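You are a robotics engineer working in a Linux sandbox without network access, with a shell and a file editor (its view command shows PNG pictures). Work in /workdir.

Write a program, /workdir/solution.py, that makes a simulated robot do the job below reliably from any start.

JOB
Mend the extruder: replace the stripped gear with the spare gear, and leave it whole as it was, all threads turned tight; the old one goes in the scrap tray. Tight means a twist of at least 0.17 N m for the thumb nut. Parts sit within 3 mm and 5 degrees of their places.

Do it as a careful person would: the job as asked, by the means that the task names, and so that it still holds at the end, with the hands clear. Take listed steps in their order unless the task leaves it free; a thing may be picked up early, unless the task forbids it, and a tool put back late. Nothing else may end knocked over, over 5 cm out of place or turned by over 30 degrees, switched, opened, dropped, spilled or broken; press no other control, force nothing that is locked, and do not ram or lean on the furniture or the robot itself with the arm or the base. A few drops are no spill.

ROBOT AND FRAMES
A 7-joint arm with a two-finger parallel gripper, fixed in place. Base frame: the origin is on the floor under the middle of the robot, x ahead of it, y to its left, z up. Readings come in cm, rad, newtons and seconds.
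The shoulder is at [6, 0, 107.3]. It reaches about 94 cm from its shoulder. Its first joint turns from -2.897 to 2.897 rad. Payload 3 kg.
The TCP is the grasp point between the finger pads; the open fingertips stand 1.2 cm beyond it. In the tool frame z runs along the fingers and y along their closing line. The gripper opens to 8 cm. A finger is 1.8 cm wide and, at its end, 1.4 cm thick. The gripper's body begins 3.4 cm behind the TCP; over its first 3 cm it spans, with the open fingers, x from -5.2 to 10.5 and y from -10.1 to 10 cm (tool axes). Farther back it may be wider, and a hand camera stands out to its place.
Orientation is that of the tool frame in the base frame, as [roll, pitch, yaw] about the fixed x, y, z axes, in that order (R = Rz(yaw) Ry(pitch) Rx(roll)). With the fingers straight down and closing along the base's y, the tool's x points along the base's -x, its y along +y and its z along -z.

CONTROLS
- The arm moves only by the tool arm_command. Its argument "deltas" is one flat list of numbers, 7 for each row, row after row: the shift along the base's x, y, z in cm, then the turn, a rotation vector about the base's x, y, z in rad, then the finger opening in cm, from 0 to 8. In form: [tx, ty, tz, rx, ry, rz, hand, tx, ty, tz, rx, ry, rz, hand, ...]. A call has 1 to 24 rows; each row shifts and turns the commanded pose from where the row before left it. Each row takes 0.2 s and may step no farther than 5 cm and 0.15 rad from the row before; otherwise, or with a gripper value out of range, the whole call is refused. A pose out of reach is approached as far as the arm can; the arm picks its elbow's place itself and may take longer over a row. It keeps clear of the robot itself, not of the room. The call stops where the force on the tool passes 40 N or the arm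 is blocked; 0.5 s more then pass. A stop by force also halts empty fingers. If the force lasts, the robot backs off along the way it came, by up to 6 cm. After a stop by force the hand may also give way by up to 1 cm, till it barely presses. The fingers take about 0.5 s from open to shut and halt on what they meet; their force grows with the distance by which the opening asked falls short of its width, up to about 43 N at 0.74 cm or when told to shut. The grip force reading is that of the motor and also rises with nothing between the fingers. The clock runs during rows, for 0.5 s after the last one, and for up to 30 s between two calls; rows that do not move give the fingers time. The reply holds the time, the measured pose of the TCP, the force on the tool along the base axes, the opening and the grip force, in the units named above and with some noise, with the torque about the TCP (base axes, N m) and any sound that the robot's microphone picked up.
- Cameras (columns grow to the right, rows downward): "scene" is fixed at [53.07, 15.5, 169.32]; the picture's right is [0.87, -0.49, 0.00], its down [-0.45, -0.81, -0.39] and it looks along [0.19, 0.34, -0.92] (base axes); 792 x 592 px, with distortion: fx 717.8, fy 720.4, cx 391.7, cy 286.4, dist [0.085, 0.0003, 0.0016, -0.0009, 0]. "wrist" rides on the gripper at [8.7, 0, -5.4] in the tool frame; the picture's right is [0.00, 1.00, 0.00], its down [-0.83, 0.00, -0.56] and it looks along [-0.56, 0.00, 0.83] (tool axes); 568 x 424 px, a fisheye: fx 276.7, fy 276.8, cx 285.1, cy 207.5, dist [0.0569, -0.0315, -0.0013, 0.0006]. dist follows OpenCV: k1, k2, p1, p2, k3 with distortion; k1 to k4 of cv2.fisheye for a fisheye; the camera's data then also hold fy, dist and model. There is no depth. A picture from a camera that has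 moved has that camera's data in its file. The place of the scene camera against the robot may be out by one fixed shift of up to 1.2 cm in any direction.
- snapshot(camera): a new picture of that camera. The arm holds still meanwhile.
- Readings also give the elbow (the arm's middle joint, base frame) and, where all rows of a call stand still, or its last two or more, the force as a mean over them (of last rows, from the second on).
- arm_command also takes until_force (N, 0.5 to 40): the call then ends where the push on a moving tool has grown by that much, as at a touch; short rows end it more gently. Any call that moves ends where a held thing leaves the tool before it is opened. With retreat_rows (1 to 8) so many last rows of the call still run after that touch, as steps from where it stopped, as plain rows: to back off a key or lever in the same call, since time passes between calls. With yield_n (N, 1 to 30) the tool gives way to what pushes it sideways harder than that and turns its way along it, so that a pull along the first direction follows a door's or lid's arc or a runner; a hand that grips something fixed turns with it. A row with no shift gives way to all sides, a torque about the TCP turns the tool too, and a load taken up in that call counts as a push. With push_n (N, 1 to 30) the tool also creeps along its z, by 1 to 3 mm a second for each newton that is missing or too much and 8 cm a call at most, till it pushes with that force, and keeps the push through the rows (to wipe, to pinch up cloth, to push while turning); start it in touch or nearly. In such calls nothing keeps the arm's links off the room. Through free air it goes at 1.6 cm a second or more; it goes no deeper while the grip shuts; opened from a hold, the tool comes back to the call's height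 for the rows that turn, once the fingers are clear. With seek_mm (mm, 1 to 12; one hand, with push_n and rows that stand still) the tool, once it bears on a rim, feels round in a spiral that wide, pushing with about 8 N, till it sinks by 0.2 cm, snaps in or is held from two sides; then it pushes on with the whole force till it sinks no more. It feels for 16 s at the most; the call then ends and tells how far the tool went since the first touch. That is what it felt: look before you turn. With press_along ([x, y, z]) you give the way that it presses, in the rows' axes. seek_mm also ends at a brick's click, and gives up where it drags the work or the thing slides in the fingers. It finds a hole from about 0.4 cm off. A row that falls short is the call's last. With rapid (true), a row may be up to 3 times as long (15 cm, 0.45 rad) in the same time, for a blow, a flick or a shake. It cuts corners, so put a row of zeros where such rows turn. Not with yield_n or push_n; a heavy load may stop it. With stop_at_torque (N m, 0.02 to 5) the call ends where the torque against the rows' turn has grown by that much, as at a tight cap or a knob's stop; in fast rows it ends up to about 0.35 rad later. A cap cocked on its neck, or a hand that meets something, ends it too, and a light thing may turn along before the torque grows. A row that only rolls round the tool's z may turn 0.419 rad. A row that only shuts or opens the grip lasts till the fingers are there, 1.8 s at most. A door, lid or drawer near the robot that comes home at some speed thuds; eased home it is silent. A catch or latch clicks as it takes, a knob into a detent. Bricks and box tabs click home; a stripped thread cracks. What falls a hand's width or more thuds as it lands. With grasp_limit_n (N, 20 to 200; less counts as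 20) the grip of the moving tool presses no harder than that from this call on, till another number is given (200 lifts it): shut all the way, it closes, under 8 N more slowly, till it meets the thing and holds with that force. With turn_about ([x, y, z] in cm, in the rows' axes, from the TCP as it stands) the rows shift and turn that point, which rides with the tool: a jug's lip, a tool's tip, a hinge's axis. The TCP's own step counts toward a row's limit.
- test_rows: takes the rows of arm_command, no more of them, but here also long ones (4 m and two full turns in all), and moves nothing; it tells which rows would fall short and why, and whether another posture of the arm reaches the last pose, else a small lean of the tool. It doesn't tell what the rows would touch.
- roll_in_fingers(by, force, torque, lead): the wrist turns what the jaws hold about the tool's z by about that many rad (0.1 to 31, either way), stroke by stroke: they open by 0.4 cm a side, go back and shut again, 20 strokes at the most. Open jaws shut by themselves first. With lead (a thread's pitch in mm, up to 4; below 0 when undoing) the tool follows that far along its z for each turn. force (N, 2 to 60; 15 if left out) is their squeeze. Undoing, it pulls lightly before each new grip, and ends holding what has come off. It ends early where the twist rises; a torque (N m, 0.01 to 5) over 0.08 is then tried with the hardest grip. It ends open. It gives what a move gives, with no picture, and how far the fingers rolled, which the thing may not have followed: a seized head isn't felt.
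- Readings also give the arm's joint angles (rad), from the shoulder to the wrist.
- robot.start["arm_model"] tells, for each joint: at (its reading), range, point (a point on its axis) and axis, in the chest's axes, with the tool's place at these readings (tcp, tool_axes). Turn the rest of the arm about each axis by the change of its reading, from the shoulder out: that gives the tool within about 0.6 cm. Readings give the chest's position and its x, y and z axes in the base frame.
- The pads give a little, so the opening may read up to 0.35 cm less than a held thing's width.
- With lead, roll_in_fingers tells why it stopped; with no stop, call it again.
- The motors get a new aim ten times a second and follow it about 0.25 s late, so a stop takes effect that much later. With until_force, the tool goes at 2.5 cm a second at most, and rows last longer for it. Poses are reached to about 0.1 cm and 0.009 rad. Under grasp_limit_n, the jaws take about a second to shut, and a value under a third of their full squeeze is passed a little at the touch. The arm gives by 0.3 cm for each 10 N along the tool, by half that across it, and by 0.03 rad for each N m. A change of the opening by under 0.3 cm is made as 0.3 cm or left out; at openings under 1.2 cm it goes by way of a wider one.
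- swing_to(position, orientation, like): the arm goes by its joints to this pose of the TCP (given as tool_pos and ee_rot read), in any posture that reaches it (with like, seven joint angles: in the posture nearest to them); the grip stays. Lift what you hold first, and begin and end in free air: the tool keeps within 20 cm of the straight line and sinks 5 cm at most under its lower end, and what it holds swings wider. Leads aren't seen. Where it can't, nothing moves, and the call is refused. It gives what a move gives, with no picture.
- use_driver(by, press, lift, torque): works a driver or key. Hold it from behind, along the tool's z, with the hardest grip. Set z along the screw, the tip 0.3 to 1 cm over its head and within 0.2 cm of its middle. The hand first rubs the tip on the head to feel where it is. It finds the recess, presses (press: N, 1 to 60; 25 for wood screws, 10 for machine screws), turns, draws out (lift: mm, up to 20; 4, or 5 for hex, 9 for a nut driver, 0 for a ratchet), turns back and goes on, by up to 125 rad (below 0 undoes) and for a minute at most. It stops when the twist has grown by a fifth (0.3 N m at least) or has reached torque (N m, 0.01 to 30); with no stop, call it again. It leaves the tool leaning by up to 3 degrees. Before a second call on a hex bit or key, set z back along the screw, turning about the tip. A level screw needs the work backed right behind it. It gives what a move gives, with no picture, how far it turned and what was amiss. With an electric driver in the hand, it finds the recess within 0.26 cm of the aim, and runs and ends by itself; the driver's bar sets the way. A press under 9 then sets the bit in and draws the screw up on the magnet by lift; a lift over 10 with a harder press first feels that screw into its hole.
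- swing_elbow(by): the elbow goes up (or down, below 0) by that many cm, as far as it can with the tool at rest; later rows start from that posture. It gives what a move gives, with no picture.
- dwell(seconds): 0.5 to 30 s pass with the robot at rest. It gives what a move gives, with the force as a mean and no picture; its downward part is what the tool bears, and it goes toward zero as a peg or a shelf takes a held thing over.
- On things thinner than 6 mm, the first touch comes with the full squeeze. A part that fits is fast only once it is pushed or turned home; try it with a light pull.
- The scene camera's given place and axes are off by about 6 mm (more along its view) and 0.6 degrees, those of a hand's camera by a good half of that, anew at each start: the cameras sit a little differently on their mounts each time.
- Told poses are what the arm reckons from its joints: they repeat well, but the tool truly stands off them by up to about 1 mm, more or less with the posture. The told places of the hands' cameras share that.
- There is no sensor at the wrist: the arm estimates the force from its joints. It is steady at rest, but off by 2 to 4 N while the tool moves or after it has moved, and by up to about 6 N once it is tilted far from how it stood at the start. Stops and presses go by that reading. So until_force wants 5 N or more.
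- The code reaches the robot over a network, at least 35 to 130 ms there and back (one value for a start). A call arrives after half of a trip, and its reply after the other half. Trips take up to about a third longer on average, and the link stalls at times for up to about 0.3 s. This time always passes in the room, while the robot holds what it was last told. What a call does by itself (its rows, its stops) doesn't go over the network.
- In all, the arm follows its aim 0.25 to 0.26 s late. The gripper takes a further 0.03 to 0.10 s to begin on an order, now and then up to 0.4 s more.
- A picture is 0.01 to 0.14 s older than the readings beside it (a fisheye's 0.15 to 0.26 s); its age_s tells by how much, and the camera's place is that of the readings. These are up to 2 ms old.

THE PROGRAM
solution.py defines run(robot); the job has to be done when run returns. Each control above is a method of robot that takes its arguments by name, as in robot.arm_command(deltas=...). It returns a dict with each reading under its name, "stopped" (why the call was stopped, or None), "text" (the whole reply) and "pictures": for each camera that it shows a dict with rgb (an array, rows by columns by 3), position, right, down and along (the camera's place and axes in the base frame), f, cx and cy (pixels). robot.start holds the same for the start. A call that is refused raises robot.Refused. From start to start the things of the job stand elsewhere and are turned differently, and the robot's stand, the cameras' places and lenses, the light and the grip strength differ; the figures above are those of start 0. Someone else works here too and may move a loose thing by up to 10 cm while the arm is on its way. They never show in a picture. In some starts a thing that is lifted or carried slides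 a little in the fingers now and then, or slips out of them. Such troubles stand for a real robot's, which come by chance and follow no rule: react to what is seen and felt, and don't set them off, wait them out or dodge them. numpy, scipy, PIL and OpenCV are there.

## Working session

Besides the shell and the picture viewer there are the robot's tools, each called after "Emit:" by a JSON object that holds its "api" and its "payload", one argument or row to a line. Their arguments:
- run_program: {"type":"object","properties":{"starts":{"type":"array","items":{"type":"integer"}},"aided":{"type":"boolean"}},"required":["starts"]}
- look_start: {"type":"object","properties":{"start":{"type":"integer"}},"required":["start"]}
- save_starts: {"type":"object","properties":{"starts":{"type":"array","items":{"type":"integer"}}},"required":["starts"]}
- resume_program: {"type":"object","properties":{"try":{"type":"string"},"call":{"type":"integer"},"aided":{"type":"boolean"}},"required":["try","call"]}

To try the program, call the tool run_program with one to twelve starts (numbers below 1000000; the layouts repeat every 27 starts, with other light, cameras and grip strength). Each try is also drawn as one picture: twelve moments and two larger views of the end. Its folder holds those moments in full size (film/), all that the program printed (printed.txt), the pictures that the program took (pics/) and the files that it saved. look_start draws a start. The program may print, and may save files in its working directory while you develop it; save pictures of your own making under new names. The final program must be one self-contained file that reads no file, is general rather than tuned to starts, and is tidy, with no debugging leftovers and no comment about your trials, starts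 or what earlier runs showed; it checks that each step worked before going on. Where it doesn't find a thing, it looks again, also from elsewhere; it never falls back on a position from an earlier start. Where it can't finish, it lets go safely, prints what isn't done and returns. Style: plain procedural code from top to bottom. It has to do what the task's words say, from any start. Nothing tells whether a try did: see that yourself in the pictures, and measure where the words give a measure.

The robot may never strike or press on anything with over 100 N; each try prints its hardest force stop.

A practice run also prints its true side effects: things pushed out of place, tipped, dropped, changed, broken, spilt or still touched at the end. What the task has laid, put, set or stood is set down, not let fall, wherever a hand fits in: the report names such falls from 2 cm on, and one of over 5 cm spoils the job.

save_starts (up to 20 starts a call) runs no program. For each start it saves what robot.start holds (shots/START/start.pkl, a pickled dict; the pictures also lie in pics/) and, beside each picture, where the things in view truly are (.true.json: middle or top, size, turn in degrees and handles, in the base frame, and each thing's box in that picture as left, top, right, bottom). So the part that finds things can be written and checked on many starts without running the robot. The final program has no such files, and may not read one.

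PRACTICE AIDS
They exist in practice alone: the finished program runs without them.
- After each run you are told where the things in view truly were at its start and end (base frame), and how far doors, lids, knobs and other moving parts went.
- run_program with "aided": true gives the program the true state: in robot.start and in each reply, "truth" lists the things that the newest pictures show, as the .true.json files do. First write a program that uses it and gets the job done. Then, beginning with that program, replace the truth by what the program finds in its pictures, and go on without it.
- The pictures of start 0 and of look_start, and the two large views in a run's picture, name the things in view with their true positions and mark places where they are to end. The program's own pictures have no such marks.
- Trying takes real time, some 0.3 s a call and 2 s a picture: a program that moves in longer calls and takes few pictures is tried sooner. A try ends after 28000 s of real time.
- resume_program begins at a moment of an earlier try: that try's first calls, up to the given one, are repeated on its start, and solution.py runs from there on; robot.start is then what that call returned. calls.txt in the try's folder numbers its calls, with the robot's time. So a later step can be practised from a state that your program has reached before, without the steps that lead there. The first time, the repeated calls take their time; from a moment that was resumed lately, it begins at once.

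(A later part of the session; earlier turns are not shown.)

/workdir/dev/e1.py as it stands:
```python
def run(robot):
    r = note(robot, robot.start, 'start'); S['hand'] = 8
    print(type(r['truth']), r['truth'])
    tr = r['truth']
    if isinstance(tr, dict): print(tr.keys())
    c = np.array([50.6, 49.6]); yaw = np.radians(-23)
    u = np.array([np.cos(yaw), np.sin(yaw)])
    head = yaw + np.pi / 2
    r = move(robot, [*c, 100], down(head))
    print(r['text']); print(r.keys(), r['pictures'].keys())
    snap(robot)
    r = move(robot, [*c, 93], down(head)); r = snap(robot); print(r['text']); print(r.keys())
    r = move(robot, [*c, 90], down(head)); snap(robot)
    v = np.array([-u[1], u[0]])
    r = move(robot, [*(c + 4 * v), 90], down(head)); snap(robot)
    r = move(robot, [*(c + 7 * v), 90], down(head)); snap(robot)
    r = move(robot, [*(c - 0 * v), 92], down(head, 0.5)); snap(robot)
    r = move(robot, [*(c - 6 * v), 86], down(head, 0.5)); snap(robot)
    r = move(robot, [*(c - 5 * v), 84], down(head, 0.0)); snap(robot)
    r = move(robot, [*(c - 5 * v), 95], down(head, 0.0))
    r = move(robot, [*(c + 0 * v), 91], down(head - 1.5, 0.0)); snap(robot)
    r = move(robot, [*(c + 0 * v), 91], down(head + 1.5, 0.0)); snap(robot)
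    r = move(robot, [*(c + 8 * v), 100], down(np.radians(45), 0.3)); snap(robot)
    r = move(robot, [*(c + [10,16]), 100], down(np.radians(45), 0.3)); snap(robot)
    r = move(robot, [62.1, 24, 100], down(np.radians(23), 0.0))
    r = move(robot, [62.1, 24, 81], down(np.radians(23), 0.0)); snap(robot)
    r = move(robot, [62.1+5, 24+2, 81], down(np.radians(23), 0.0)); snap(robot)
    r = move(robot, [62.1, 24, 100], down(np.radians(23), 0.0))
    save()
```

Emit:
{"api": "run_program", "payload": {
  "starts": [18],
  "aided": true
}}

```text
start 18: the program ran to its end; ended at 22 s after 32 calls; force stops 0; side effects: none; picture: runs/005_start18/film.png
truly, at the start (base frame, cm): extruder stand middle [59.8, 56.9, 81.5], turned 7.0 degrees; motor pinion middle [56.1, 56.5, 82.5], turned 7.0 degrees; spare gear middle [74.4, 38.1, 77.0], turned 168.0 degrees; drive gear middle [62.4, 57.2, 82.8], turned 7.0 degrees; gear cover middle [59.8, 56.9, 85.5], turned 7.0 degrees; thumb nut middle [53.5, 56.2, 86.6], turned 7.0 degrees; thumb nut middle [66.2, 57.7, 86.6], turned 7.0 degrees; stripped gear middle [59.1, 56.8, 82.6], turned 7.0 degrees; scrap tray top [39.6, 59.4, 76.4], turned -45.0 degrees; scrap tray middle [39.6, 59.4, 77.2], turned -45.0 degrees
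truly, at the end (base frame, cm): extruder stand middle [59.6, 56.6, 81.5], turned 7.0 degrees; motor pinion middle [55.9, 56.2, 82.5], turned 7.0 degrees; spare gear middle [74.4, 38.1, 77.0], turned 168.0 degrees; drive gear middle [62.1, 56.9, 82.8], turned 7.0 degrees; gear cover middle [59.6, 56.6, 85.5], turned 7.0 degrees; thumb nut middle [53.3, 55.8, 86.6], turned 7.0 degrees; thumb nut middle [66.0, 57.4, 86.6], turned 7.0 degrees; stripped gear middle [58.9, 56.5, 82.6], turned 7.0 degrees; scrap tray top [39.6, 59.4, 76.4], turned -45.0 degrees; tangled failed print middle [76.7, 47.0, 76.7], turned -45.0 degrees; scrap tray middle [39.6, 59.4, 77.2], turned -45.0 degrees; extruder leaflet middle [74.2, 77.7, 89.3], turned -46.0 degrees; bed up button middle [84.0, 49.2, 81.2], slid to -0.0 (shut 0.0, open 0.2); home button middle [87.3, 52.5, 81.2], slid to -0.0 (shut 0.0, open 0.2); bed down button middle [86.2, 47.0, 81.2], slid to -0.0 (shut 0.0, open 0.2); heat button middle [89.5, 50.2, 81.2], slid to -0.0 (shut 0.0, open 0.2)
truly, parts that move: bed up button slides from 0 (shut) to 2 (open) mm: -0 at the start, -0 to -0 on the way, -0 at the end; bed down button slides from 0 (shut) to 2 (open) mm: -0 at the start, -0 to -0 on the way, -0 at the end; home button slides from 0 (shut) to 2 (open) mm: -0 at the start, -0 to -0 on the way, -0 at the end; motors free button slides from 0 (shut) to 2 (open) mm: -0 at the start, -0 to -0 on the way, -0 at the end; heat button slides from 0 (shut) to 2 (open) mm: -0 at the start, -0 to -0 on the way, -0 at the end
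 is stretched; short by 1.5 cm and 0.0 rad; no clear posture reaches the last pose from here; it does with the tool turned by [0.419, -0.314, 0.0] rad about the base axes)
83.4 87.3 would fall short: row 1 (row 1: the arm is stretched; short by 3.3 cm and 0.0 rad; no clear posture reaches the last pose from here; it does with the tool turned by [0.419, -0.314, 0.0] rad about the base axes)
83.4 91 would fall short: row 1 (row 1: the arm is stretched; short by 3.0 cm and 0.0 rad; no clear posture reaches the last pose from here; it does with the tool turned by [0.419, -0.314, 0.0] rad about the base axes)
move t=4.3 p [59.76, 56.87, 89.91] rot [-3.141, 0.0, -3.027] F [-0.7, -0.4, 0.6] T [0.18, -0.01, -0.02] w 4.99 0.0  
[0.803, 0.983, 0.019, 0.988, -0.017, 1.171, 0.705]
move t=5.2 p [59.83, 56.8, 86.04] rot [3.141, 0.0, -3.018] F [0.5, 1.1, -1.8] T [-0.13, 0.05, -0.03] w 4.99 0.1  
[0.801, 1.035, 0.021, 0.995, -0.021, 1.112, 0.696]
grip t=6.6 p [59.79, 56.91, 86.03] rot [3.141, 0.002, -3.018] F [0.3, 1.2, -1.1] T [0.16, 0.06, -0.13] w 2.93 39.5  
      extruder stand [59.8, 56.9, 81.5] 7.0 0
move t=8.1 p [59.77, 56.82, 86.02] rot [3.14, 0.002, -3.02] F [5.4, 6.9, -1.2] T [-0.12, 0.11, -0.06] w 2.93 40.0  
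move t=9.5 p [59.6, 56.63, 86.03] rot [3.14, 0.002, -3.02] F [4.3, 7.5, -1.2] T [-0.14, -0.12, 0.05] w 2.93 39.7  
move t=10.9 p [59.44, 56.44, 86.05] rot [3.14, -0.002, -3.021] F [4.8, 7.6, 0.0] T [-0.17, -0.07, 0.01] w 2.93 40.3  
move t=12.3 p [59.26, 56.27, 86.05] rot [3.14, -0.002, -3.021] F [4.5, 6.4, -2.3] T [-0.24, 0.38, 0.08] w 2.93 40.4  
move t=13.7 p [59.09, 56.08, 86.02] rot [-3.14, 0.002, -3.016] F [4.2, 6.8, -1.0] T [0.05, 0.01, -0.08] w 2.93 40.5  
move t=15.1 p [58.98, 55.96, 86.03] rot [-3.14, 0.0, -3.016] F [4.7, 7.4, 0.2] T [-0.05, -0.09, -0.12] w 2.93 40.1  
move t=16.5 p [58.75, 55.71, 86.03] rot [-3.14, -0.004, -3.017] F [5.8, 5.8, -0.3] T [-0.05, 0.07, -0.09] w 2.93 40.0  
move t=17.9 p [58.6, 55.54, 86.03] rot [3.141, -0.002, -3.019] F [4.8, 6.6, -2.5] T [-0.11, -0.29, -0.16] w 2.93 39.6  
      extruder stand [58.7, 55.6, 81.5] 7.0 0
move t=18.8 p [59.56, 56.57, 86.02] rot [-3.14, -0.005, -3.019] F [-5.5, -5.4, 2.7] T [0.0, -0.02, 0.13] w 2.93 40.5  
grip t=20.6 p [59.56, 56.57, 86.02] rot [-3.14, -0.005, -3.019] F [-0.3, 1.2, 1.1] T [-0.03, -0.17, 0.03] w 5.05 0.1  
move t=21.6 p [59.85, 57.11, 91.95] rot [-3.141, 0.002, -3.019] F [0.9, 1.4, -0.3] T [-0.18, -0.01, -0.04] w 5.05 0.0  
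      extruder stand [59.6, 56.6, 81.5] 7.0 0
```

```bash
cd /workdir; cat $(ls -d runs/* | tail -1)/printed.txt
```

```text
start t=0.0 p [40.84, 37.45, 105.42] rot [3.141, 0.0, -3.141] F [0.0, 0.0, 0.0] T [0.02, 0.01, 0.0] w 8.0 0.1  
move t=2.0 p [56.44, 53.34, 95.08] rot [3.142, 0.0, -3.016] F [0.4, 0.6, 0.6] T [-0.12, -0.13, -0.02] w 4.99 0.1  
78 87.3 every row is in reach
78 91 every row is in reach
79 87.3 every row is in reach
79 91 every row is in reach
80 87.3 every row is in reach
80 91 every row is in reach
80.5 87.3 every row is in reach
80.5 91 every row is in reach
81 87.3 every row is in reach
81 91 every row is in reach
82 87.3 would fall short: row 1 (row 1: the arm is stretched; short by 1.5 cm and 0.0 rad; no clear posture reaches the last pose from here; it does with the tool turned by [0.419, -0.314, 0.0] rad about the base axes)
82 91 would fall short: row 1 (row 1: the arm is stretched; short by 1.5 cm and 0.0 rad; no clear posture reaches the last pose from here; it does with the tool turned by [0.419, -0.314, 0.0] rad about the base axes)
83.4 87.3 would fall short: row 1 (row 1: the arm is stretched; short by 3.3 cm and 0.0 rad; no clear posture reaches the last pose from here; it does with the tool turned by [0.419, -0.314, 0.0] rad about the base axes)
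83.4 91 would fall short: row 1 (row 1: the arm is stretched; short by 3.0 cm and 0.0 rad; no clear posture reaches the last pose from here; it does with the tool turned by [0.419, -0.314, 0.0] rad about the base axes)
move t=4.3 p [59.76, 56.87, 89.91] rot [-3.141, 0.0, -3.027] F [-0.7, -0.4, 0.6] T [0.18, -0.01, -0.02] w 4.99 0.0  
[0.803, 0.983, 0.019, 0.988, -0.017, 1.171, 0.705]
move t=5.2 p [59.83, 56.8, 86.04] rot [3.141, 0.0, -3.018] F [0.5, 1.1, -1.8] T [-0.13, 0.05, -0.03] w 4.99 0.1  
[0.801, 1.035, 0.021, 0.995, -0.021, 1.112, 0.696]
grip t=6.6 p [59.79, 56.91, 86.03] rot [3.141, 0.002, -3.018] F [0.3, 1.2, -1.1] T [0.16, 0.06, -0.13] w 2.93 39.5  
      extruder stand [59.8, 56.9, 81.5] 7.0 0
move t=8.1 p [59.77, 56.82, 86.02] rot [3.14, 0.002, -3.02] F [5.4, 6.9, -1.2] T [-0.12, 0.11, -0.06] w 2.93 40.0  
move t=9.5 p [59.6, 56.63, 86.03] rot [3.14, 0.002, -3.02] F [4.3, 7.5, -1.2] T [-0.14, -0.12, 0.05] w 2.93 39.7  
move t=10.9 p [59.44, 56.44, 86.05] rot [3.14, -0.002, -3.021] F [4.8, 7.6, 0.0] T [-0.17, -0.07, 0.01] w 2.93 40.3  
move t=12.3 p [59.26, 56.27, 86.05] rot [3.14, -0.002, -3.021] F [4.5, 6.4, -2.3] T [-0.24, 0.38, 0.08] w 2.93 40.4  
move t=13.7 p [59.09, 56.08, 86.02] rot [-3.14, 0.002, -3.016] F [4.2, 6.8, -1.0] T [0.05, 0.01, -0.08] w 2.93 40.5  
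move t=15.1 p [58.98, 55.96, 86.03] rot [-3.14, 0.0, -3.016] F [4.7, 7.4, 0.2] T [-0.05, -0.09, -0.12] w 2.93 40.1  
move t=16.5 p [58.75, 55.71, 86.03] rot [-3.14, -0.004, -3.017] F [5.8, 5.8, -0.3] T [-0.05, 0.07, -0.09] w 2.93 40.0  
move t=17.9 p [58.6, 55.54, 86.03] rot [3.141, -0.002, -3.019] F [4.8, 6.6, -2.5] T [-0.11, -0.29, -0.16] w 2.93 39.6  
      extruder stand [58.7, 55.6, 81.5] 7.0 0
move t=18.8 p [59.56, 56.57, 86.02] rot [-3.14, -0.005, -3.019] F [-5.5, -5.4, 2.7] T [0.0, -0.02, 0.13] w 2.93 40.5  
grip t=20.6 p [59.56, 56.57, 86.02] rot [-3.14, -0.005, -3.019] F [-0.3, 1.2, 1.1] T [-0.03, -0.17, 0.03] w 5.05 0.1  
move t=21.6 p [59.85, 57.11, 91.95] rot [-3.141, 0.002, -3.019] F [0.9, 1.4, -0.3] T [-0.18, -0.01, -0.04] w 5.05 0.0  
      extruder stand [59.6, 56.6, 81.5] 7.0 0
```

```bash
cd /workdir/dev && cat > lib1.py <<'E'
import pickle, time
import numpy as np
import cv2
from scipy.spatial.transform import Rotation as Rot

S = {}
LOG = []

def note(r, tag=''):
    S['r'] = r
    S['p'] = np.array(r['tool_pos'], float)
    S['R'] = Rot.from_euler('xyz', r['ee_rot']).as_matrix()
    if 'cp' not in S or r['stopped']:
        S['cp'], S['cR'] = S['p'].copy(), S['R'].copy()
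    LOG.append((tag, r))
    e = (S['p'] - S['cp']) * 10; w = Rot.from_matrix(S['R'] @ S['cR'].T).as_rotvec() * 1000
    print(tag, 't=%.1f' % r['time_s'], 'p', r['tool_pos'], 'e', np.round(e, 1), np.round(w), 'F', r['ft_force'], 'T', r['torque'], 'w', r['grip_width'], r['finger_force'], r['stopped'] or '', r.get('sound', ''))
    return r

def down(head, lean=0.0):
    return Rot.from_euler('z', head).as_matrix() @ Rot.from_euler('y', -lean).as_matrix() @ np.diag([-1., 1., -1.])

def send(robot, rows, tag='rows', **kw):
    for i in range(0, len(rows), 24):
        part = rows[i:i + 24]
        r = robot.arm_command(deltas=[float(v) for row in part for v in row], **kw)
        for row in part:
            S['cp'] = S['cp'] + row[:3]; S['cR'] = Rot.from_rotvec(row[3:6]).as_matrix() @ S['cR']; S['hand'] = row[6]
        note(r, tag)
        if r['stopped']: break
    return r

def move(robot, p, R=None, hand=None, step=4.0, turn=0.14, tag='move', hold=0, **kw):
    if hand is not None: S['hand'] = hand
    R = S['cR'] if R is None else R
    d = np.array(p, float) - S['cp']
    w = Rot.from_matrix(R @ S['cR'].T).as_rotvec()
    n = int(max(1, np.ceil(np.linalg.norm(d) / step), np.ceil(np.linalg.norm(w) / turn)))
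    return send(robot, [list(d / n) + list(w / n) + [S['hand']]] * n + [[0] * 6 + [S['hand']]] * hold, tag, **kw)

def settle(robot, p, R, n=3, tol=0.025):
    for k in range(n):
        d = np.array(p) - S['p']; w = Rot.from_matrix(R @ S['R'].T).as_rotvec()
        if np.linalg.norm(d) < tol and np.linalg.norm(w) < 0.004: break
        send(robot, [[*d, *w, S['hand']]], 'settle')
    print('   settled err', np.round((S['p'] - p) * 10, 2), np.round(Rot.from_matrix(S['R'] @ R.T).as_rotvec() * 1000))

def grip(robot, hand, n=1, tag='grip', **kw):
    return send(robot, [[0, 0, 0, 0, 0, 0, float(hand)]] * n, tag, **kw)

def snap(robot, cam='wrist', tag='snap'):
    r = robot.snapshot(camera=cam)
    LOG.append((tag, r))
    return r

def thing(r, name):
    return [t for t in r['truth'] if t['name'] == name]

def show(r, names):
    for t in r.get('truth', []):
        if t['name'] in names: print('     ', t['name'], t.get('centre'), t.get('yaw'), t.get('tilt'))

def save():
    pickle.dump(LOG, open('log.pkl', 'wb'))
E
cat > e4.py <<'E'

def run(robot):
  try:
    t0 = time.time()
    r = note(robot.start, 'start'); S['hand'] = 8
    c = np.array([50.63, 49.62]); yaw = np.radians(-23)
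    u = np.array([np.cos(yaw), np.sin(yaw)])
    az = np.radians(45)
    for k, (sgn, park) in enumerate(((1, [47, 33]), (-1, [44, 36]))):
        n = c + sgn * 6.4 * u
        R = down(az - 1.3)
        move(robot, [*n, 90], R, hand=3.6); settle(robot, [*n, 90], R)
        snap(robot)
        z = 87.3
        move(robot, [*n, z], R, step=1); settle(robot, [*n, z], R)
        for s in range(16):
            grip(robot, 0, grasp_limit_n=30 if s == 0 else 20)
            m = 7; a = 2.6 / m
            send(robot, [[0, 0, a * 0.1 / 2 / np.pi, 0, 0, a, 0]] * m, 'undo')
            if s >= 12:
                send(robot, [[0, 0, 0.12, 0, 0, 0, 0]] + [[0] * 7] * 3, 'pull')
                show(snap(robot), ['thumb nut', 'extruder stand'])
                if s == 15: break
                send(robot, [[0, 0, -0.12, 0, 0, 0, 0]], 'back')
            grip(robot, 3.4)
            send(robot, [[0, 0, 0, 0, 0, -a, 3.4]] * m, 'back')
        print('real', time.time() - t0)
        move(robot, S['cp'] + [0, 0, 2.5], step=0.5)
        move(robot, S['cp'], down(az), turn=0.4)
        snap(robot)
        move(robot, [*park, 90]); move(robot, [*park, 78.2]); snap(robot)
        move(robot, [*park, 77.0], step=0.2, until_force=5)
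        snap(robot)
        grip(robot, 4)
        move(robot, [*park, 81]); snap(robot)
        move(robot, [park[0] + 4, park[1] + 4, 81]); show(snap(robot), ['thumb nut', 'extruder stand'])
        move(robot, [*park, 92])
    print('real', time.time() - t0)
  finally:
    save()
E
cat lib1.py e4.py > ../solution.py
```

```text
(no output)
```

Emit:
{"api": "run_program", "payload": {
  "starts": [1],
  "aided": true
}}

```text
start 1: the program ran to its end; ended at 263 s after 192 calls; force stops 0; side effects: none; picture: runs/006_start1/film.png
truly, at the start (base frame, cm): extruder stand middle [50.6, 49.6, 81.5], turned -23.0 degrees; motor pinion middle [47.1, 51.1, 82.5], turned -23.0 degrees; spare gear middle [62.1, 24.0, 77.0], turned 65.0 degrees; drive gear middle [53.0, 48.6, 82.8], turned -23.0 degrees; gear cover middle [50.6, 49.6, 85.5], turned -23.0 degrees; thumb nut middle [44.8, 52.2, 86.6], turned -23.0 degrees; thumb nut middle [56.5, 47.1, 86.6], turned -23.0 degrees; stripped gear middle [49.9, 49.9, 82.6], turned -23.0 degrees; scrap tray top [32.5, 59.4, 76.4], turned -45.0 degrees; scrap tray middle [32.5, 59.4, 77.2], turned -45.0 degrees; orange filament spool middle [24.0, 73.5, 79.1], turned -30.0 degrees
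truly, at the end (base frame, cm): extruder stand middle [50.6, 49.6, 81.5], turned -23.0 degrees; motor pinion middle [47.1, 51.1, 82.5], turned -23.0 degrees; spare gear middle [62.1, 24.0, 77.0], turned 65.0 degrees; drive gear middle [53.0, 48.6, 82.8], turned -23.0 degrees; thrust bearing middle [53.0, 48.6, 84.5], turned -23.0 degrees; gear cover middle [50.6, 49.6, 85.5], turned -23.0 degrees; thumb nut middle [43.9, 35.9, 76.7], turned 129.0 degrees; thumb nut middle [47.4, 32.5, 76.7], turned 125.0 degrees; stripped gear middle [49.9, 49.9, 82.6], turned -23.0 degrees; scrap tray top [32.5, 59.4, 76.4], turned -45.0 degrees; scrap tray middle [32.5, 59.4, 77.2], turned -45.0 degrees; tangled failed print middle [69.7, 47.0, 76.7], turned -45.0 degrees; bed up button middle [76.9, 49.2, 81.2], slid to -0.0 (shut 0.0, open 0.2); bed down button middle [79.2, 47.0, 81.2], slid to -0.0 (shut 0.0, open 0.2); motors free button middle [81.4, 44.8, 81.2], slid to -0.0 (shut 0.0, open 0.2); home button middle [80.2, 52.5, 81.2], slid to -0.0 (shut 0.0, open 0.2)
truly, parts that move: bed up button slides from 0 (shut) to 2 (open) mm: -0 at the start, -0 to -0 on the way, -0 at the end; bed down button slides from 0 (shut) to 2 (open) mm: -0 at the start, -0 to -0 on the way, -0 at the end; home button slides from 0 (shut) to 2 (open) mm: -0 at the start, -0 to -0 on the way, -0 at the end; motors free button slides from 0 (shut) to 2 (open) mm: -0 at the start, -0 to -0 on the way, -0 at the end; heat button slides from 0 (shut) to 2 (open) mm: -0 at the start, -0 to -0 on the way, -0 at the end; stop button slides from 0 (shut) to 2 (open) mm: -0 at the start, -0 to -0 on the way, -0 at the end; kitchen scale tare button slides from 0 (shut) to 2 (open) mm: -0 at the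 start, -0 to -0 on the way, -0 at the end
[-1.  5.  2.] F [0.6, -0.5, -0.1] T [0.14, 0.1, -0.15] w 2.31 20.2  
      extruder stand [50.6, 49.6, 81.5] -23.0 0
      thumb nut [44.7, 52.1, 87.3] 55.0 0
      thumb nut [46.9, 33.0, 76.7] 127.0 0
back t=242.8 p [44.71, 52.13, 88.34] e [-0.3 -0.3  4.3] [-1.  5.  2.] F [1.5, -0.3, 1.6] T [0.05, 0.19, -0.01] w 2.31 20.1  
grip t=243.8 p [44.71, 52.12, 88.35] e [-0.3 -0.4  4.4] [-1.  3.  2.] F [1.5, -0.2, 1.6] T [0.05, 0.19, -0.01] w 3.42 0.1  
back t=245.7 p [44.74, 52.1, 88.39] e [ 0.  -0.6  4.8] [4. 3. 0.] F [0.2, -1.4, 0.7] T [0.16, -0.02, 0.05] w 3.42 0.0  
grip t=247.1 p [44.72, 52.13, 88.33] e [-0.2 -0.3  4.2] [4. 3. 1.] F [0.7, -1.3, 1.8] T [0.2, 0.02, -0.02] w 2.31 20.4  
undo t=249.0 p [44.7, 52.14, 88.39] e [-0.4 -0.2  4.4] [-3. -2.  5.] F [0.8, -0.1, 0.1] T [0.0, 0.11, 0.01] w 2.31 20.3  
pull t=250.4 p [44.73, 52.16, 88.51] e [-0.1 -0.   4.4] [-3. -2.  2.] F [0.4, -0.7, -0.4] T [0.13, 0.04, 0.08] w 2.31 20.2  
      extruder stand [50.6, 49.6, 81.5] -23.0 0
      thumb nut [44.7, 52.1, 87.4] -157.0 0
      thumb nut [46.9, 33.0, 76.7] 127.0 0
real 446.91129970550537
move t=252.0 p [44.68, 52.1, 91.03] e [-0.6 -0.6  4.6] [-3. -2.  2.] F [0.6, -1.3, 0.5] T [0.01, 0.14, 0.02] w 2.31 20.9  
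move t=253.4 p [44.69, 52.11, 91.01] e [-0.5 -0.5  4.4] [-5. -0. 12.] F [-0.3, -0.4, 0.1] T [-0.08, -0.01, 0.15] w 2.31 20.6  
move t=255.2 p [43.96, 35.93, 90.53] e [-0.4 -0.7  5.3] [-3.  1.  0.] F [0.5, -1.0, 0.5] T [0.13, 0.0, 0.01] w 2.31 20.0  
move t=256.4 p [43.91, 36.02, 78.76] e [-0.9  0.2  5.6] [-3.  0.  0.] F [0.4, 0.1, 0.0] T [0.04, 0.09, -0.12] w 2.31 20.2  
move t=258.5 p [43.96, 35.98, 77.85] e [0. 0. 0.] [0. 0. 0.] F [-0.4, -2.0, 2.4] T [0.18, -0.15, -0.03] w 2.31 19.9 stopped in row 7: the force on the tool changed by as much as was asked; the commanded pose now lies on the row's line, as far along as the tool got 
grip t=259.5 p [43.96, 35.98, 77.85] e [0. 0. 0.] [0. 0. 0.] F [0.0, -1.7, 1.8] T [0.16, -0.14, -0.04] w 4.02 0.0  
move t=260.2 p [43.94, 35.98, 80.99] e [-0.6 -0.2 -0.1] [0. 0. 0.] F [0.4, -1.0, 1.0] T [0.08, 0.02, -0.12] w 4.02 0.1  
move t=261.2 p [48.03, 40.03, 81.0] e [0.3 0.3 0. ] [-3.  3.  0.] F [-0.3, -1.1, 1.0] T [0.21, 0.02, -0.05] w 4.02 0.1  
      extruder stand [50.6, 49.6, 81.5] -23.0 0
      thumb nut [43.9, 35.9, 76.7] 129.0 0
      thumb nut [47.4, 32.5, 76.7] 125.0 0
move t=262.7 p [43.98, 36.02, 91.95] e [-0.2  0.2 -0.5] [ 1. -1.  0.] F [0.6, -1.3, 0.0] T [0.27, 0.07, 0.19] w 4.02 0.2  
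real 461.29595708847046
```

```bash
cd /workdir; cat $(ls -d runs/* | tail -1)/printed.txt | head -125
```

```text
start t=0.0 p [34.44, 44.13, 108.56] e [0. 0. 0.] [0. 0. 0.] F [0.2, -0.4, 0.2] T [0.01, 0.03, 0.01] w 8.0 0.2  
move t=2.2 p [56.53, 47.07, 89.94] e [ 0.1 -0.5 -0.6] [ 0. -3.  1.] F [0.6, -0.9, 0.2] T [0.11, 0.2, -0.14] w 3.58 0.2  
settle t=3.0 p [56.48, 47.09, 90.03] e [-0.3 -0.8 -0.3] [ 1. -5.  0.] F [-0.1, -1.5, 1.1] T [0.3, 0.12, -0.03] w 3.58 0.0  
settle t=3.8 p [56.53, 47.2, 90.03] e [-0.2  0.  -0. ] [-1. -7. -1.] F [-0.1, -1.5, 1.2] T [0.28, 0.06, 0.05] w 3.58 0.1  
settle t=4.5 p [56.49, 47.1, 90.05] e [-0.5 -0.2  0.5] [ 3.  2. -1.] F [-0.5, -0.8, 0.5] T [0.17, 0.06, 0.12] w 3.58 0.0  
   settled err [-0.31 -0.19  0.5 ] [4. 8. 0.]
move t=5.7 p [56.49, 47.12, 87.29] e [-0.3  0.  -0.1] [ 0. -0.  0.] F [-0.8, -1.6, 2.5] T [0.18, -0.09, 0.01] w 3.58 0.1  
settle t=6.5 p [56.48, 47.12, 87.31] e [-0.7  0.   0. ] [ 1. -0.  0.] F [-0.6, -1.7, 2.6] T [0.22, -0.12, 0.04] w 3.58 0.0  
settle t=7.2 p [56.57, 47.07, 87.32] e [-0.2 -0.5  0.2] [ 0. -0.  1.] F [-0.2, -1.1, 2.6] T [0.26, -0.11, 0.07] w 3.58 0.0  
settle t=8.0 p [56.48, 47.12, 87.3] e [-0.6 -0.5  0.2] [ 1. -0.  1.] F [-0.4, -0.2, 1.9] T [0.2, -0.07, 0.17] w 3.58 0.0  
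   settled err [-0.41  0.01  0.  ] [ 1. -0.  0.]
grip t=9.1 p [56.49, 47.16, 87.31] e [-0.5 -0.1  0.3] [ 1. -0.  1.] F [0.7, -0.7, 1.9] T [0.34, -0.15, 0.03] w 2.3 27.1  
undo t=11.1 p [56.54, 47.12, 87.35] e [-0.  -0.5  0.3] [-2. -0.  3.] F [1.0, -1.7, 0.9] T [0.24, 0.01, 0.0] w 2.3 27.3  
grip t=12.1 p [56.53, 47.12, 87.34] e [-0.1 -0.5  0.2] [-2. -0.  3.] F [0.5, -1.1, 0.8] T [0.19, 0.1, -0.02] w 3.41 0.0  
back t=14.0 p [56.52, 47.16, 87.33] e [-0.2 -0.1  0.1] [  1.  -3. -14.] F [-0.4, -1.2, 1.4] T [0.23, 0.1, -0.1] w 3.41 0.1  
grip t=15.4 p [56.51, 47.15, 87.35] e [-0.3 -0.2  0.3] [-0. -4. -3.] F [0.0, -1.3, 1.2] T [0.15, 0.06, 0.0] w 2.31 20.8  
undo t=17.3 p [56.53, 47.12, 87.39] e [-0.1 -0.5  0.3] [-0.  1.  1.] F [-0.4, -0.6, 0.2] T [0.22, -0.09, 0.0] w 2.31 19.9  
grip t=18.3 p [56.53, 47.12, 87.38] e [-0.1 -0.5  0.2] [-0.  1.  1.] F [0.5, -0.5, 0.1] T [0.11, -0.06, -0.1] w 3.42 0.2  
back t=20.2 p [56.46, 47.09, 87.46] e [-0.8 -0.8  1. ] [  2.  -4. -10.] F [0.7, -1.3, 1.4] T [0.27, 0.05, 0.16] w 3.42 0.1  
grip t=21.6 p [56.49, 47.11, 87.45] e [-0.5 -0.6  0.9] [ 3. -3. -1.] F [-0.9, -0.3, 2.0] T [0.04, -0.03, 0.01] w 2.33 20.5  
undo t=23.5 p [56.51, 47.1, 87.5] e [-0.3 -0.7  1. ] [-2.  3.  1.] F [-0.4, -0.4, 0.8] T [0.02, -0.07, 0.02] w 2.33 20.1  
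grip t=24.3 p [56.51, 47.11, 87.5] e [-0.3 -0.6  1. ] [-2.  3.  1.] F [0.2, 0.1, 0.5] T [0.0, -0.09, 0.01] w 3.43 0.1  
back t=26.2 p [56.53, 47.11, 87.46] e [-0.1 -0.6  0.6] [-1.  3. -8.] F [-0.4, 0.7, 0.8] T [-0.02, -0.02, 0.0] w 3.43 0.0  
grip t=27.6 p [56.52, 47.12, 87.43] e [-0.2 -0.5  0.3] [-2.  3. -1.] F [-0.3, -0.4, 1.4] T [0.21, 0.09, -0.04] w 2.33 20.6  
undo t=29.6 p [56.51, 47.13, 87.48] e [-0.3 -0.4  0.3] [-4. -1. -4.] F [-0.1, -1.0, 0.9] T [0.11, 0.01, 0.01] w 2.33 20.2  
grip t=30.6 p [56.54, 47.19, 87.57] e [-0.   0.2  1.2] [-4. -1. -3.] F [-0.1, -0.4, 0.1] T [0.14, 0.0, -0.03] w 3.43 0.0  
back t=32.5 p [56.5, 47.18, 87.56] e [-0.4  0.1  1.1] [ 3. -4. -8.] F [1.2, -1.1, 1.0] T [0.22, -0.05, 0.11] w 3.43 0.0  
grip t=33.9 p [56.49, 47.16, 87.57] e [-0.5 -0.1  1.2] [-2. -1.  1.] F [0.7, -0.7, 1.7] T [0.01, 0.15, 0.04] w 2.33 20.7  
undo t=35.9 p [56.56, 47.1, 87.63] e [ 0.2 -0.7  1.4] [-4. -0.  4.] F [0.2, -4.9, 0.4] T [0.07, 0.01, 0.08] w 2.33 20.4  
grip t=36.8 p [56.5, 47.22, 87.62] e [-0.4  0.5  1.3] [-4.  0. -4.] F [0.6, -0.1, 0.1] T [0.05, 0.1, -0.02] w 3.43 0.1  
back t=38.8 p [56.52, 47.13, 87.65] e [-0.2 -0.4  1.6] [-4. -0. -6.] F [0.4, -0.3, 1.2] T [0.19, 0.01, -0.03] w 3.43 0.1  
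grip t=40.5 p [56.48, 47.17, 87.61] e [-0.6  0.   1.2] [-1.  1.  0.] F [-0.1, -1.1, 1.2] T [0.05, 0.14, 0.03] w 2.33 21.0  
undo t=42.5 p [56.56, 47.08, 87.65] e [ 0.2 -0.9  1.2] [-3.  1.  4.] F [0.0, -3.1, 1.8] T [0.03, -0.08, -0.08] w 2.33 20.2  
grip t=43.4 p [56.54, 47.13, 87.7] e [-0.  -0.4  1.7] [-2. -1. -1.] F [1.0, -0.3, 0.9] T [0.06, 0.16, 0.06] w 3.43 0.1  
back t=45.4 p [56.53, 47.09, 87.68] e [-0.1 -0.8  1.5] [  2.  -1. -10.] F [-0.2, 0.0, 1.3] T [0.14, -0.06, 0.01] w 3.43 0.1  
grip t=46.7 p [56.48, 47.16, 87.7] e [-0.6 -0.1  1.7] [ 2. -1.  1.] F [1.0, 0.1, 1.6] T [0.09, 0.13, 0.04] w 2.34 20.9  
undo t=48.8 p [56.53, 47.11, 87.74] e [-0.1 -0.6  1.7] [-3.  1. -1.] F [0.9, -0.3, 0.2] T [0.08, 0.09, -0.01] w 2.34 20.8  
grip t=49.7 p [56.51, 47.14, 87.75] e [-0.3 -0.3  1.8] [-3.  1.  1.] F [0.7, 0.5, 0.2] T [0.09, 0.09, 0.01] w 3.45 0.0  
back t=52.0 p [56.54, 47.09, 87.74] e [-0.  -0.8  1.7] [-1. -2. -1.] F [0.9, -0.9, 0.3] T [0.09, 0.02, 0.12] w 3.45 0.1  
grip t=53.3 p [56.5, 47.14, 87.75] e [-0.4 -0.3  1.8] [-2. -1.  1.] F [0.6, -0.9, 0.9] T [0.09, 0.14, 0.11] w 2.34 20.2  
undo t=55.3 p [56.54, 47.09, 87.8] e [-0.  -0.8  1.9] [-2. -3.  3.] F [2.6, 0.2, 0.7] T [0.07, 0.08, 0.01] w 2.34 20.3  
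grip t=56.2 p [56.5, 47.13, 87.8] e [-0.4 -0.4  1.9] [-2. -3.  3.] F [0.7, -0.8, 0.4] T [0.11, 0.0, -0.04] w 3.45 0.1  
back t=58.2 p [56.51, 47.11, 87.87] e [-0.3 -0.6  2.6] [ 2. -1. -8.] F [0.1, -0.2, 0.9] T [0.06, 0.14, 0.05] w 3.45 0.0  
grip t=59.5 p [56.5, 47.13, 87.83] e [-0.4 -0.4  2.2] [ 1. -0. -3.] F [0.5, -0.3, 1.1] T [-0.1, 0.14, -0.01] w 2.34 20.1  
undo t=61.5 p [56.56, 47.07, 87.87] e [ 0.2 -1.   2.2] [-1. -2.  3.] F [0.8, -3.9, 1.0] T [0.31, 0.09, 0.05] w 2.34 20.0  
grip t=62.4 p [56.53, 47.13, 87.9] e [-0.1 -0.4  2.5] [-1. -2.  3.] F [-0.4, -0.9, 1.0] T [0.19, -0.2, 0.06] w 3.45 0.1  
back t=64.5 p [56.55, 47.15, 87.92] e [ 0.1 -0.2  2.7] [ 4.  3. -6.] F [0.8, -1.1, 0.3] T [0.12, 0.12, 0.09] w 3.45 0.1  
grip t=65.8 p [56.55, 47.12, 87.91] e [ 0.1 -0.5  2.6] [2. 4. 1.] F [0.9, -0.3, 1.1] T [0.09, 0.1, 0.06] w 2.33 19.7  
undo t=67.8 p [56.52, 47.13, 87.96] e [-0.2 -0.4  2.7] [ 2. -0.  5.] F [1.2, -0.9, 0.4] T [0.0, -0.01, 0.07] w 2.33 20.0  
grip t=68.7 p [56.49, 47.15, 87.95] e [-0.5 -0.2  2.6] [ 0. -0. -1.] F [0.9, -0.9, 0.2] T [0.23, 0.1, 0.08] w 3.43 0.0  
back t=70.7 p [56.47, 47.15, 87.98] e [-0.7 -0.2  2.9] [ 4.  3. -6.] F [0.7, -0.4, 0.8] T [0.0, 0.0, 0.13] w 3.43 0.1  
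grip t=72.0 p [56.49, 47.15, 87.95] e [-0.5 -0.2  2.6] [4. 3. 1.] F [-0.2, -0.7, 1.0] T [0.14, 0.01, 0.18] w 2.33 21.1  
undo t=74.8 p [56.53, 47.1, 87.99] e [-0.1 -0.7  2.5] [-2. -1. -2.] F [-0.4, -1.8, 0.2] T [0.21, -0.1, -0.03] w 2.33 19.9  
grip t=76.5 p [56.47, 47.16, 88.01] e [-0.7 -0.1  2.7] [-1.  2. -4.] F [0.0, -0.2, 0.6] T [0.14, -0.14, 0.0] w 3.43 0.0  
back t=78.4 p [56.5, 47.15, 88.06] e [-0.4 -0.2  3.2] [  3.  -2. -12.] F [0.0, -0.1, 1.3] T [0.1, -0.07, -0.02] w 3.43 0.0  
grip t=79.8 p [56.5, 47.16, 88.07] e [-0.4 -0.1  3.3] [ 2. -4. -3.] F [0.5, -0.4, 0.8] T [-0.01, -0.03, 0.05] w 2.33 20.3  
undo t=81.7 p [56.55, 47.11, 88.11] e [ 0.1 -0.6  3.3] [3. 1. 3.] F [0.4, -0.5, 0.8] T [-0.08, -0.03, -0.03] w 2.31 20.2  
grip t=82.7 p [56.55, 47.1, 88.11] e [ 0.1 -0.7  3.3] [3. 1. 1.] F [0.0, -0.5, 0.5] T [-0.05, -0.05, -0.07] w 3.42 0.0  
back t=84.8 p [56.53, 47.18, 88.1] e [-0.1  0.1  3.2] [-4. -0. -5.] F [-0.1, -0.8, 1.1] T [0.18, 0.18, -0.04] w 3.42 0.1  
grip t=86.1 p [56.53, 47.15, 88.11] e [-0.1 -0.2  3.3] [-4. -0. -3.] F [-0.2, -1.2, 0.5] T [0.2, 0.09, 0.03] w 2.31 19.8  
undo t=88.1 p [56.55, 47.13, 88.16] e [ 0.1 -0.4  3.4] [-3.  1. -1.] F [-0.4, -0.4, 0.7] T [0.12, 0.03, -0.1] w 2.31 20.3  
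pull t=89.4 p [56.55, 47.13, 88.16] e [ 0.1 -0.4  2.2] [-3.  1. -1.] F [-0.5, -0.9, -2.0] T [0.16, 0.03, -0.05] w 2.31 20.4  
      extruder stand [50.7, 49.6, 81.5] -23.0 0
      thumb nut [44.8, 52.1, 86.6] -23.0 0
      thumb nut [56.5, 47.1, 87.1] 115.0 0
back t=90.3 p [56.55, 47.13, 88.16] e [ 0.1 -0.4  3.4] [-3.  1. -1.] F [-1.0, -1.4, 0.7] T [0.14, 0.05, -0.05] w 2.31 20.4  
grip t=91.6 p [56.55, 47.13, 88.17] e [ 0.1 -0.4  3.5] [-3.  1. -1.] F [-0.5, -0.8, 0.6] T [0.14, 0.05, -0.07] w 3.42 0.0  
back t=93.6 p [56.53, 47.16, 88.15] e [-0.1 -0.1  3.3] [ 3. -3. -6.] F [0.0, -0.9, 1.0] T [0.01, 0.01, 0.08] w 3.42 0.0  
grip t=94.9 p [56.52, 47.15, 88.15] e [-0.2 -0.2  3.3] [ 2. -4. -2.] F [1.1, -1.1, 0.9] T [-0.03, 0.05, 0.15] w 2.31 19.9  
undo t=97.6 p [56.56, 47.1, 88.19] e [ 0.2 -0.7  3.3] [-2.  3.  3.] F [0.6, -0.5, 0.7] T [0.1, -0.03, 0.09] w 2.31 20.5  
pull t=99.0 p [56.52, 47.08, 88.22] e [-0.2 -0.9  2.4] [-4.  2. -1.] F [2.9, -0.3, -2.6] T [0.2, -0.06, 0.04] w 2.31 20.2  
      extruder stand [50.6, 49.6, 81.5] -23.0 0
      thumb nut [44.8, 52.2, 86.6] -23.0 0
      thumb nut [56.5, 47.1, 87.2] -96.0 0
back t=99.8 p [56.54, 47.09, 88.21] e [-0.  -0.8  3.5] [-4.  2.  1.] F [2.5, -1.4, -2.0] T [0.11, 0.03, 0.01] w 2.31 20.5  
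grip t=101.9 p [56.53, 47.09, 88.08] e [-0.1 -0.8  2.2] [-4.  2.  1.] F [0.4, -1.2, 1.4] T [0.18, 0.11, 0.0] w 3.42 0.0  
back t=103.9 p [56.47, 47.14, 88.23] e [-0.7 -0.3  3.7] [ 3.  0. -8.] F [-0.5, -0.2, 1.1] T [0.02, 0.03, 0.02] w 3.42 0.0  
grip t=105.2 p [56.53, 47.16, 88.25] e [-0.1 -0.1  3.9] [2. 1. 1.] F [-0.1, -0.7, -0.2] T [0.25, 0.04, 0.05] w 2.31 20.1  
undo t=107.3 p [56.52, 47.16, 88.29] e [-0.2 -0.1  3.9] [-4.  2. -1.] F [1.4, -0.1, 0.7] T [0.05, 0.07, 0.12] w 2.31 20.4  
pull t=108.6 p [56.53, 47.16, 88.38] e [-0.1 -0.1  3.6] [-4.  2. -1.] F [1.0, 0.0, 1.1] T [0.08, 0.22, 0.06] w 2.31 20.4  
      extruder stand [50.7, 49.6, 81.5] -23.0 0
      thumb nut [44.8, 52.1, 86.6] -23.0 0
      thumb nut [56.5, 47.1, 87.3] 53.0 0
back t=109.5 p [56.54, 47.13, 88.28] e [-0.  -0.4  3.8] [-4.  2. -1.] F [0.6, -0.4, 0.7] T [0.21, 0.09, 0.1] w 2.31 20.3  
grip t=110.4 p [56.54, 47.14, 88.27] e [-0.  -0.3  3.7] [-4.  2. -1.] F [0.7, -0.4, 0.6] T [0.21, 0.1, 0.1] w 3.41 0.0  
back t=112.4 p [56.55, 47.16, 88.27] e [ 0.1 -0.1  3.7] [-1.  1. -6.] F [-0.6, -0.7, 0.8] T [0.08, -0.07, -0.12] w 3.41 0.1  
grip t=113.9 p [56.55, 47.15, 88.29] e [ 0.1 -0.2  3.9] [-1.  1. -3.] F [-0.4, -0.5, 0.4] T [0.08, 0.01, -0.05] w 2.31 20.1  
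undo t=116.0 p [56.58, 47.15, 88.36] e [ 0.4 -0.2  4.2] [-1.  2.  3.] F [1.0, 0.1, 1.2] T [0.04, 0.23, 0.16] w 2.31 19.7  
pull t=117.3 p [56.53, 47.16, 88.46] e [-0.1 -0.1  4. ] [-2.  3.  1.] F [0.3, -0.1, 0.2] T [0.0, 0.09, 0.16] w 2.31 19.8  
      extruder stand [50.7, 49.6, 81.5] -23.0 0
      thumb nut [44.8, 52.1, 86.6] -23.0 0
      thumb nut [56.5, 47.1, 87.4] -158.0 0
real 217.7288019657135
move t=118.9 p [56.52, 47.14, 91.01] e [-0.2 -0.3  4.5] [-1.  2.  3.] F [-0.5, -1.1, 0.3] T [0.28, -0.05, -0.07] w 2.31 19.9  
move t=120.3 p [56.5, 47.14, 91.03] e [-0.4 -0.3  4.7] [ 2. -1.  5.] F [0.2, -0.9, -0.3] T [0.19, 0.09, 0.07] w 2.31 20.4  
move t=122.0 p [46.9, 32.94, 90.46] e [-1.  -0.6  4.6] [ 2. -1.  5.] F [0.4, -0.5, 0.3] T [0.18, 0.01, -0.01] w 2.31 20.1  
move t=123.2 p [46.94, 32.96, 78.62] e [-0.6 -0.4  4.2] [ 1. -2. -4.] F [0.4, -1.2, 0.6] T [0.05, 0.09, 0.01] w 2.31 20.1  
move t=125.2 p [46.95, 33.01, 77.8] e [0. 0. 0.] [0. 0. 0.] F [1.2, -0.1, 1.6] T [0.04, 0.08, 0.13] w 2.31 19.9 stopped in row 7: the force on the tool changed by as much as was asked; the commanded pose now lies on the row's line, as far along as the tool got 
grip t=126.2 p [46.95, 33.01, 77.79] e [ 0.   0.  -0.1] [0. 0. 0.] F [1.5, 0.1, 1.5] T [0.04, 0.08, 0.13] w 4.0 0.1  
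move t=127.1 p [46.97, 33.01, 80.99] e [-0.3  0.1 -0.1] [0. 0. 0.] F [0.4, -0.4, -0.2] T [0.14, 0.05, 0.14] w 4.0 0.1  
move t=128.1 p [51.01, 37.0, 81.0] e [0.1 0.  0. ] [-2.  3.  0.] F [-0.6, -0.6, 1.4] T [0.18, -0.13, -0.03] w 4.0 0.1  
      extruder stand [50.7, 49.6, 81.5] -23.0 0
      thumb nut [44.8, 52.1, 86.6] -23.0 0
      thumb nut [46.9, 33.0, 76.7] 127.0 0
move t=129.5 p [47.02, 32.97, 92.01] e [ 0.2 -0.3  0.1] [ 1. -0.  0.] F [0.7, -0.5, 1.3] T [0.14, 0.12, 0.04] w 4.0 0.1  
move t=132.1 p [44.71, 52.1, 90.02] e [-0.3 -0.2  0.2] [ 0. -3.  0.] F [0.9, -1.8, 0.4] T [0.26, 0.03, 0.11] w 3.61 0.1  
settle t=132.8 p [44.7, 52.1, 90.01] e [-0.7 -0.4  0.3] [-0. -4.  3.] F [1.7, -1.4, 1.0] T [0.14, 0.08, 0.05] w 3.61 0.0  
settle t=133.6 p [44.77, 52.11, 89.99] e [-0.4 -0.5  0.2] [2. 2. 4.] F [-0.2, -1.2, 1.1] T [0.18, -0.17, 0.12] w 3.61 0.0  
settle t=134.3 p [44.74, 52.15, 90.01] e [-0.4 -0.2  0.3] [1. 2. 7.] F [0.1, -1.2, 1.0] T [0.21, 0.01, 0.04] w 3.61 0.1  
   settled err [0.01 0.29 0.1 ] [-1. -1.  3.]
move t=135.5 p [44.73, 52.09, 87.37] e [-0.1 -0.3  0.7] [-1. -1.  1.] F [-0.1, -0.4, 1.3] T [0.04, -0.01, 0.16] w 3.61 0.1  
settle t=136.3 p [44.73, 52.08, 87.23] e [-0.2 -0.7  0. ] [-2. -1.  2.] F [0.0, 0.5, 0.7] T [0.08, -0.08, 0.17] w 3.61 0.1  
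settle t=137.1 p [44.76, 52.15, 87.31] e [ 0.  -0.4  0.1] [-3. -2.  5.] F [-0.1, -0.3, 0.9] T [0.04, -0.12, 0.02] w 3.61 0.0  
settle t=137.8 p [44.77, 52.15, 87.33] e [ 0.3 -0.1  0.4] [-4. -2.  6.] F [0.0, -0.2, 1.1] T [0.03, -0.11, 0.02] w 3.61 0.0  
   settled err [0.31 0.29 0.3 ] [-1. -1.  1.]
grip t=139.0 p [44.8, 52.13, 87.33] e [ 0.6 -0.3  0.4] [ 1.  2. -1.] F [4.4, -0.3, 0.9] T [0.05, 0.04, -0.11] w 2.3 27.5  
undo t=141.0 p [44.76, 52.17, 87.35] e [0.2 0.1 0.2] [ 1. -1.  9.] F [3.4, 2.8, 0.5] T [0.12, 0.04, -0.08] w 2.3 27.0  
grip t=142.2 p [44.75, 52.17, 87.34] e [0.1 0.1 0.1] [ 0. -0. 14.] F [0.1, -0.6, 1.5] T [0.03, -0.02, -0.12] w 3.41 0.1  
back t=144.1 p [44.74, 52.14, 87.38] e [ 0.  -0.2  0.5] [ 6.  1. -9.] F [0.6, -0.2, 0.8] T [0.07, 0.04, 0.2] w 3.41 0.0  
grip t=145.5 p [44.73, 52.15, 87.39] e [-0.1 -0.1  0.6] [ 3.  1. -2.] F [1.2, -0.8, 1.0] T [0.07, 0.26, 0.04] w 2.31 20.2  
undo t=147.4 p [44.77, 52.11, 87.47] e [ 0.3 -0.5  1. ] [-6. -1.  5.] F [2.9, -1.2, 1.2] T [0.06, 0.01, 0.09] w 2.31 20.3  
grip t=148.4 p [44.67, 52.16, 87.45] e [-0.7 -0.   0.8] [-6. -1.  5.] F [0.4, -0.3, 0.7] T [-0.04, -0.05, 0.17] w 3.42 0.0  
back t=150.5 p [44.7, 52.13, 87.46] e [-0.4 -0.3  0.9] [0. 1. 0.] F [0.1, -0.3, 0.0] T [0.2, 0.05, -0.07] w 3.42 0.0  
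grip t=151.9 p [44.73, 52.12, 87.46] e [-0.1 -0.4  0.9] [0. 1. 0.] F [-0.1, -0.5, 0.2] T [0.2, -0.02, -0.01] w 2.31 20.2  
undo t=153.8 p [44.74, 52.12, 87.5] e [ 0.  -0.4  0.9] [-3. -2.  5.] F [1.0, -1.1, 0.9] T [0.16, 0.0, 0.01] w 2.31 20.0  
```

```bash
cd /workdir/dev && cat > cam.py <<'E'
import numpy as np, cv2, pickle, json
def project(pic, P):
    P=np.asarray(P,float)
    M=np.array([pic['right'],pic['down'],pic['along']],float)
    q=(P-np.array(pic['position']))@M.T
    d=pic['dist']
    if pic['model']=='fisheye':
        r=np.hypot(q[...,0],q[...,1])+1e-12; th=np.arctan2(r,q[...,2]); t2=th*th
        s=th*(1+t2*(d[0]+t2*(d[1]+t2*(d[2]+t2*d[3]))))/r
        x,y=q[...,0]*s,q[...,1]*s
        x=np.where(th<1.25,x,-9)
    else:
        x,y=q[...,0]/q[...,2],q[...,1]/q[...,2]; r2=x*x+y*y; k=1+r2*(d[0]+r2*(d[1]+r2*d[4]))
        x,y=x*k+2*d[2]*x*y+d[3]*(r2+2*x*x), y*k+d[2]*(r2+2*y*y)+2*d[3]*x*y
    return np.stack([pic['f']*x+pic['cx'],pic['fy']*y+pic['cy']],-1)
def rect(pic,z=76.,a0=-50,a1=50,b0=40,b1=115,res=0.15):
    a,b=np.meshgrid(np.arange(a0,a1,res),np.arange(b1,b0,-res))
    P=np.stack([(a+b)/2**.5,(b-a)/2**.5,np.full_like(a,z)],-1)
    uv=project(pic,P).astype(np.float32)
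    return cv2.remap(pic['rgb'],uv[...,0],uv[...,1],cv2.INTER_LINEAR)
E
python3 - <<'E'
from cam import *
from PIL import Image
ims=[]
for s in [0,1,2,17,20,23,25,16,18]:
    d=pickle.load(open(f'../shots/{s}/start.pkl','rb'))
    im=rect(d['pictures']['scene']).copy()
    for a in range(-50,50,10): cv2.line(im,(int((a+50)/.15),0),(int((a+50)/.15),8),(0,255,0)); cv2.putText(im,str(a),(int((a+50)/.15),20),0,0.4,(0,255,0))
    for b in range(45,115,5): cv2.line(im,(0,int((115-b)/.15)),(8,int((115-b)/.15)),(0,255,0)); cv2.putText(im,str(b),(10,int((115-b)/.15)),0,0.4,(0,255,0))
    sa,sb=6/2**.5,6/2**.5
    cv2.circle(im,(int((sa+50)/.15),int((115-sb)/.15)),int(79/.15),(0,255,255))
    cv2.putText(im,'start %d'%s,(500,480),0,0.7,(0,255,0),2)
    ims.append(im)
Image.fromarray(np.vstack([np.hstack(ims[i:i+3]) for i in (0,3,6)])).save('../pics/a.jpg',quality=90)
E
```

```text
(no output)
```

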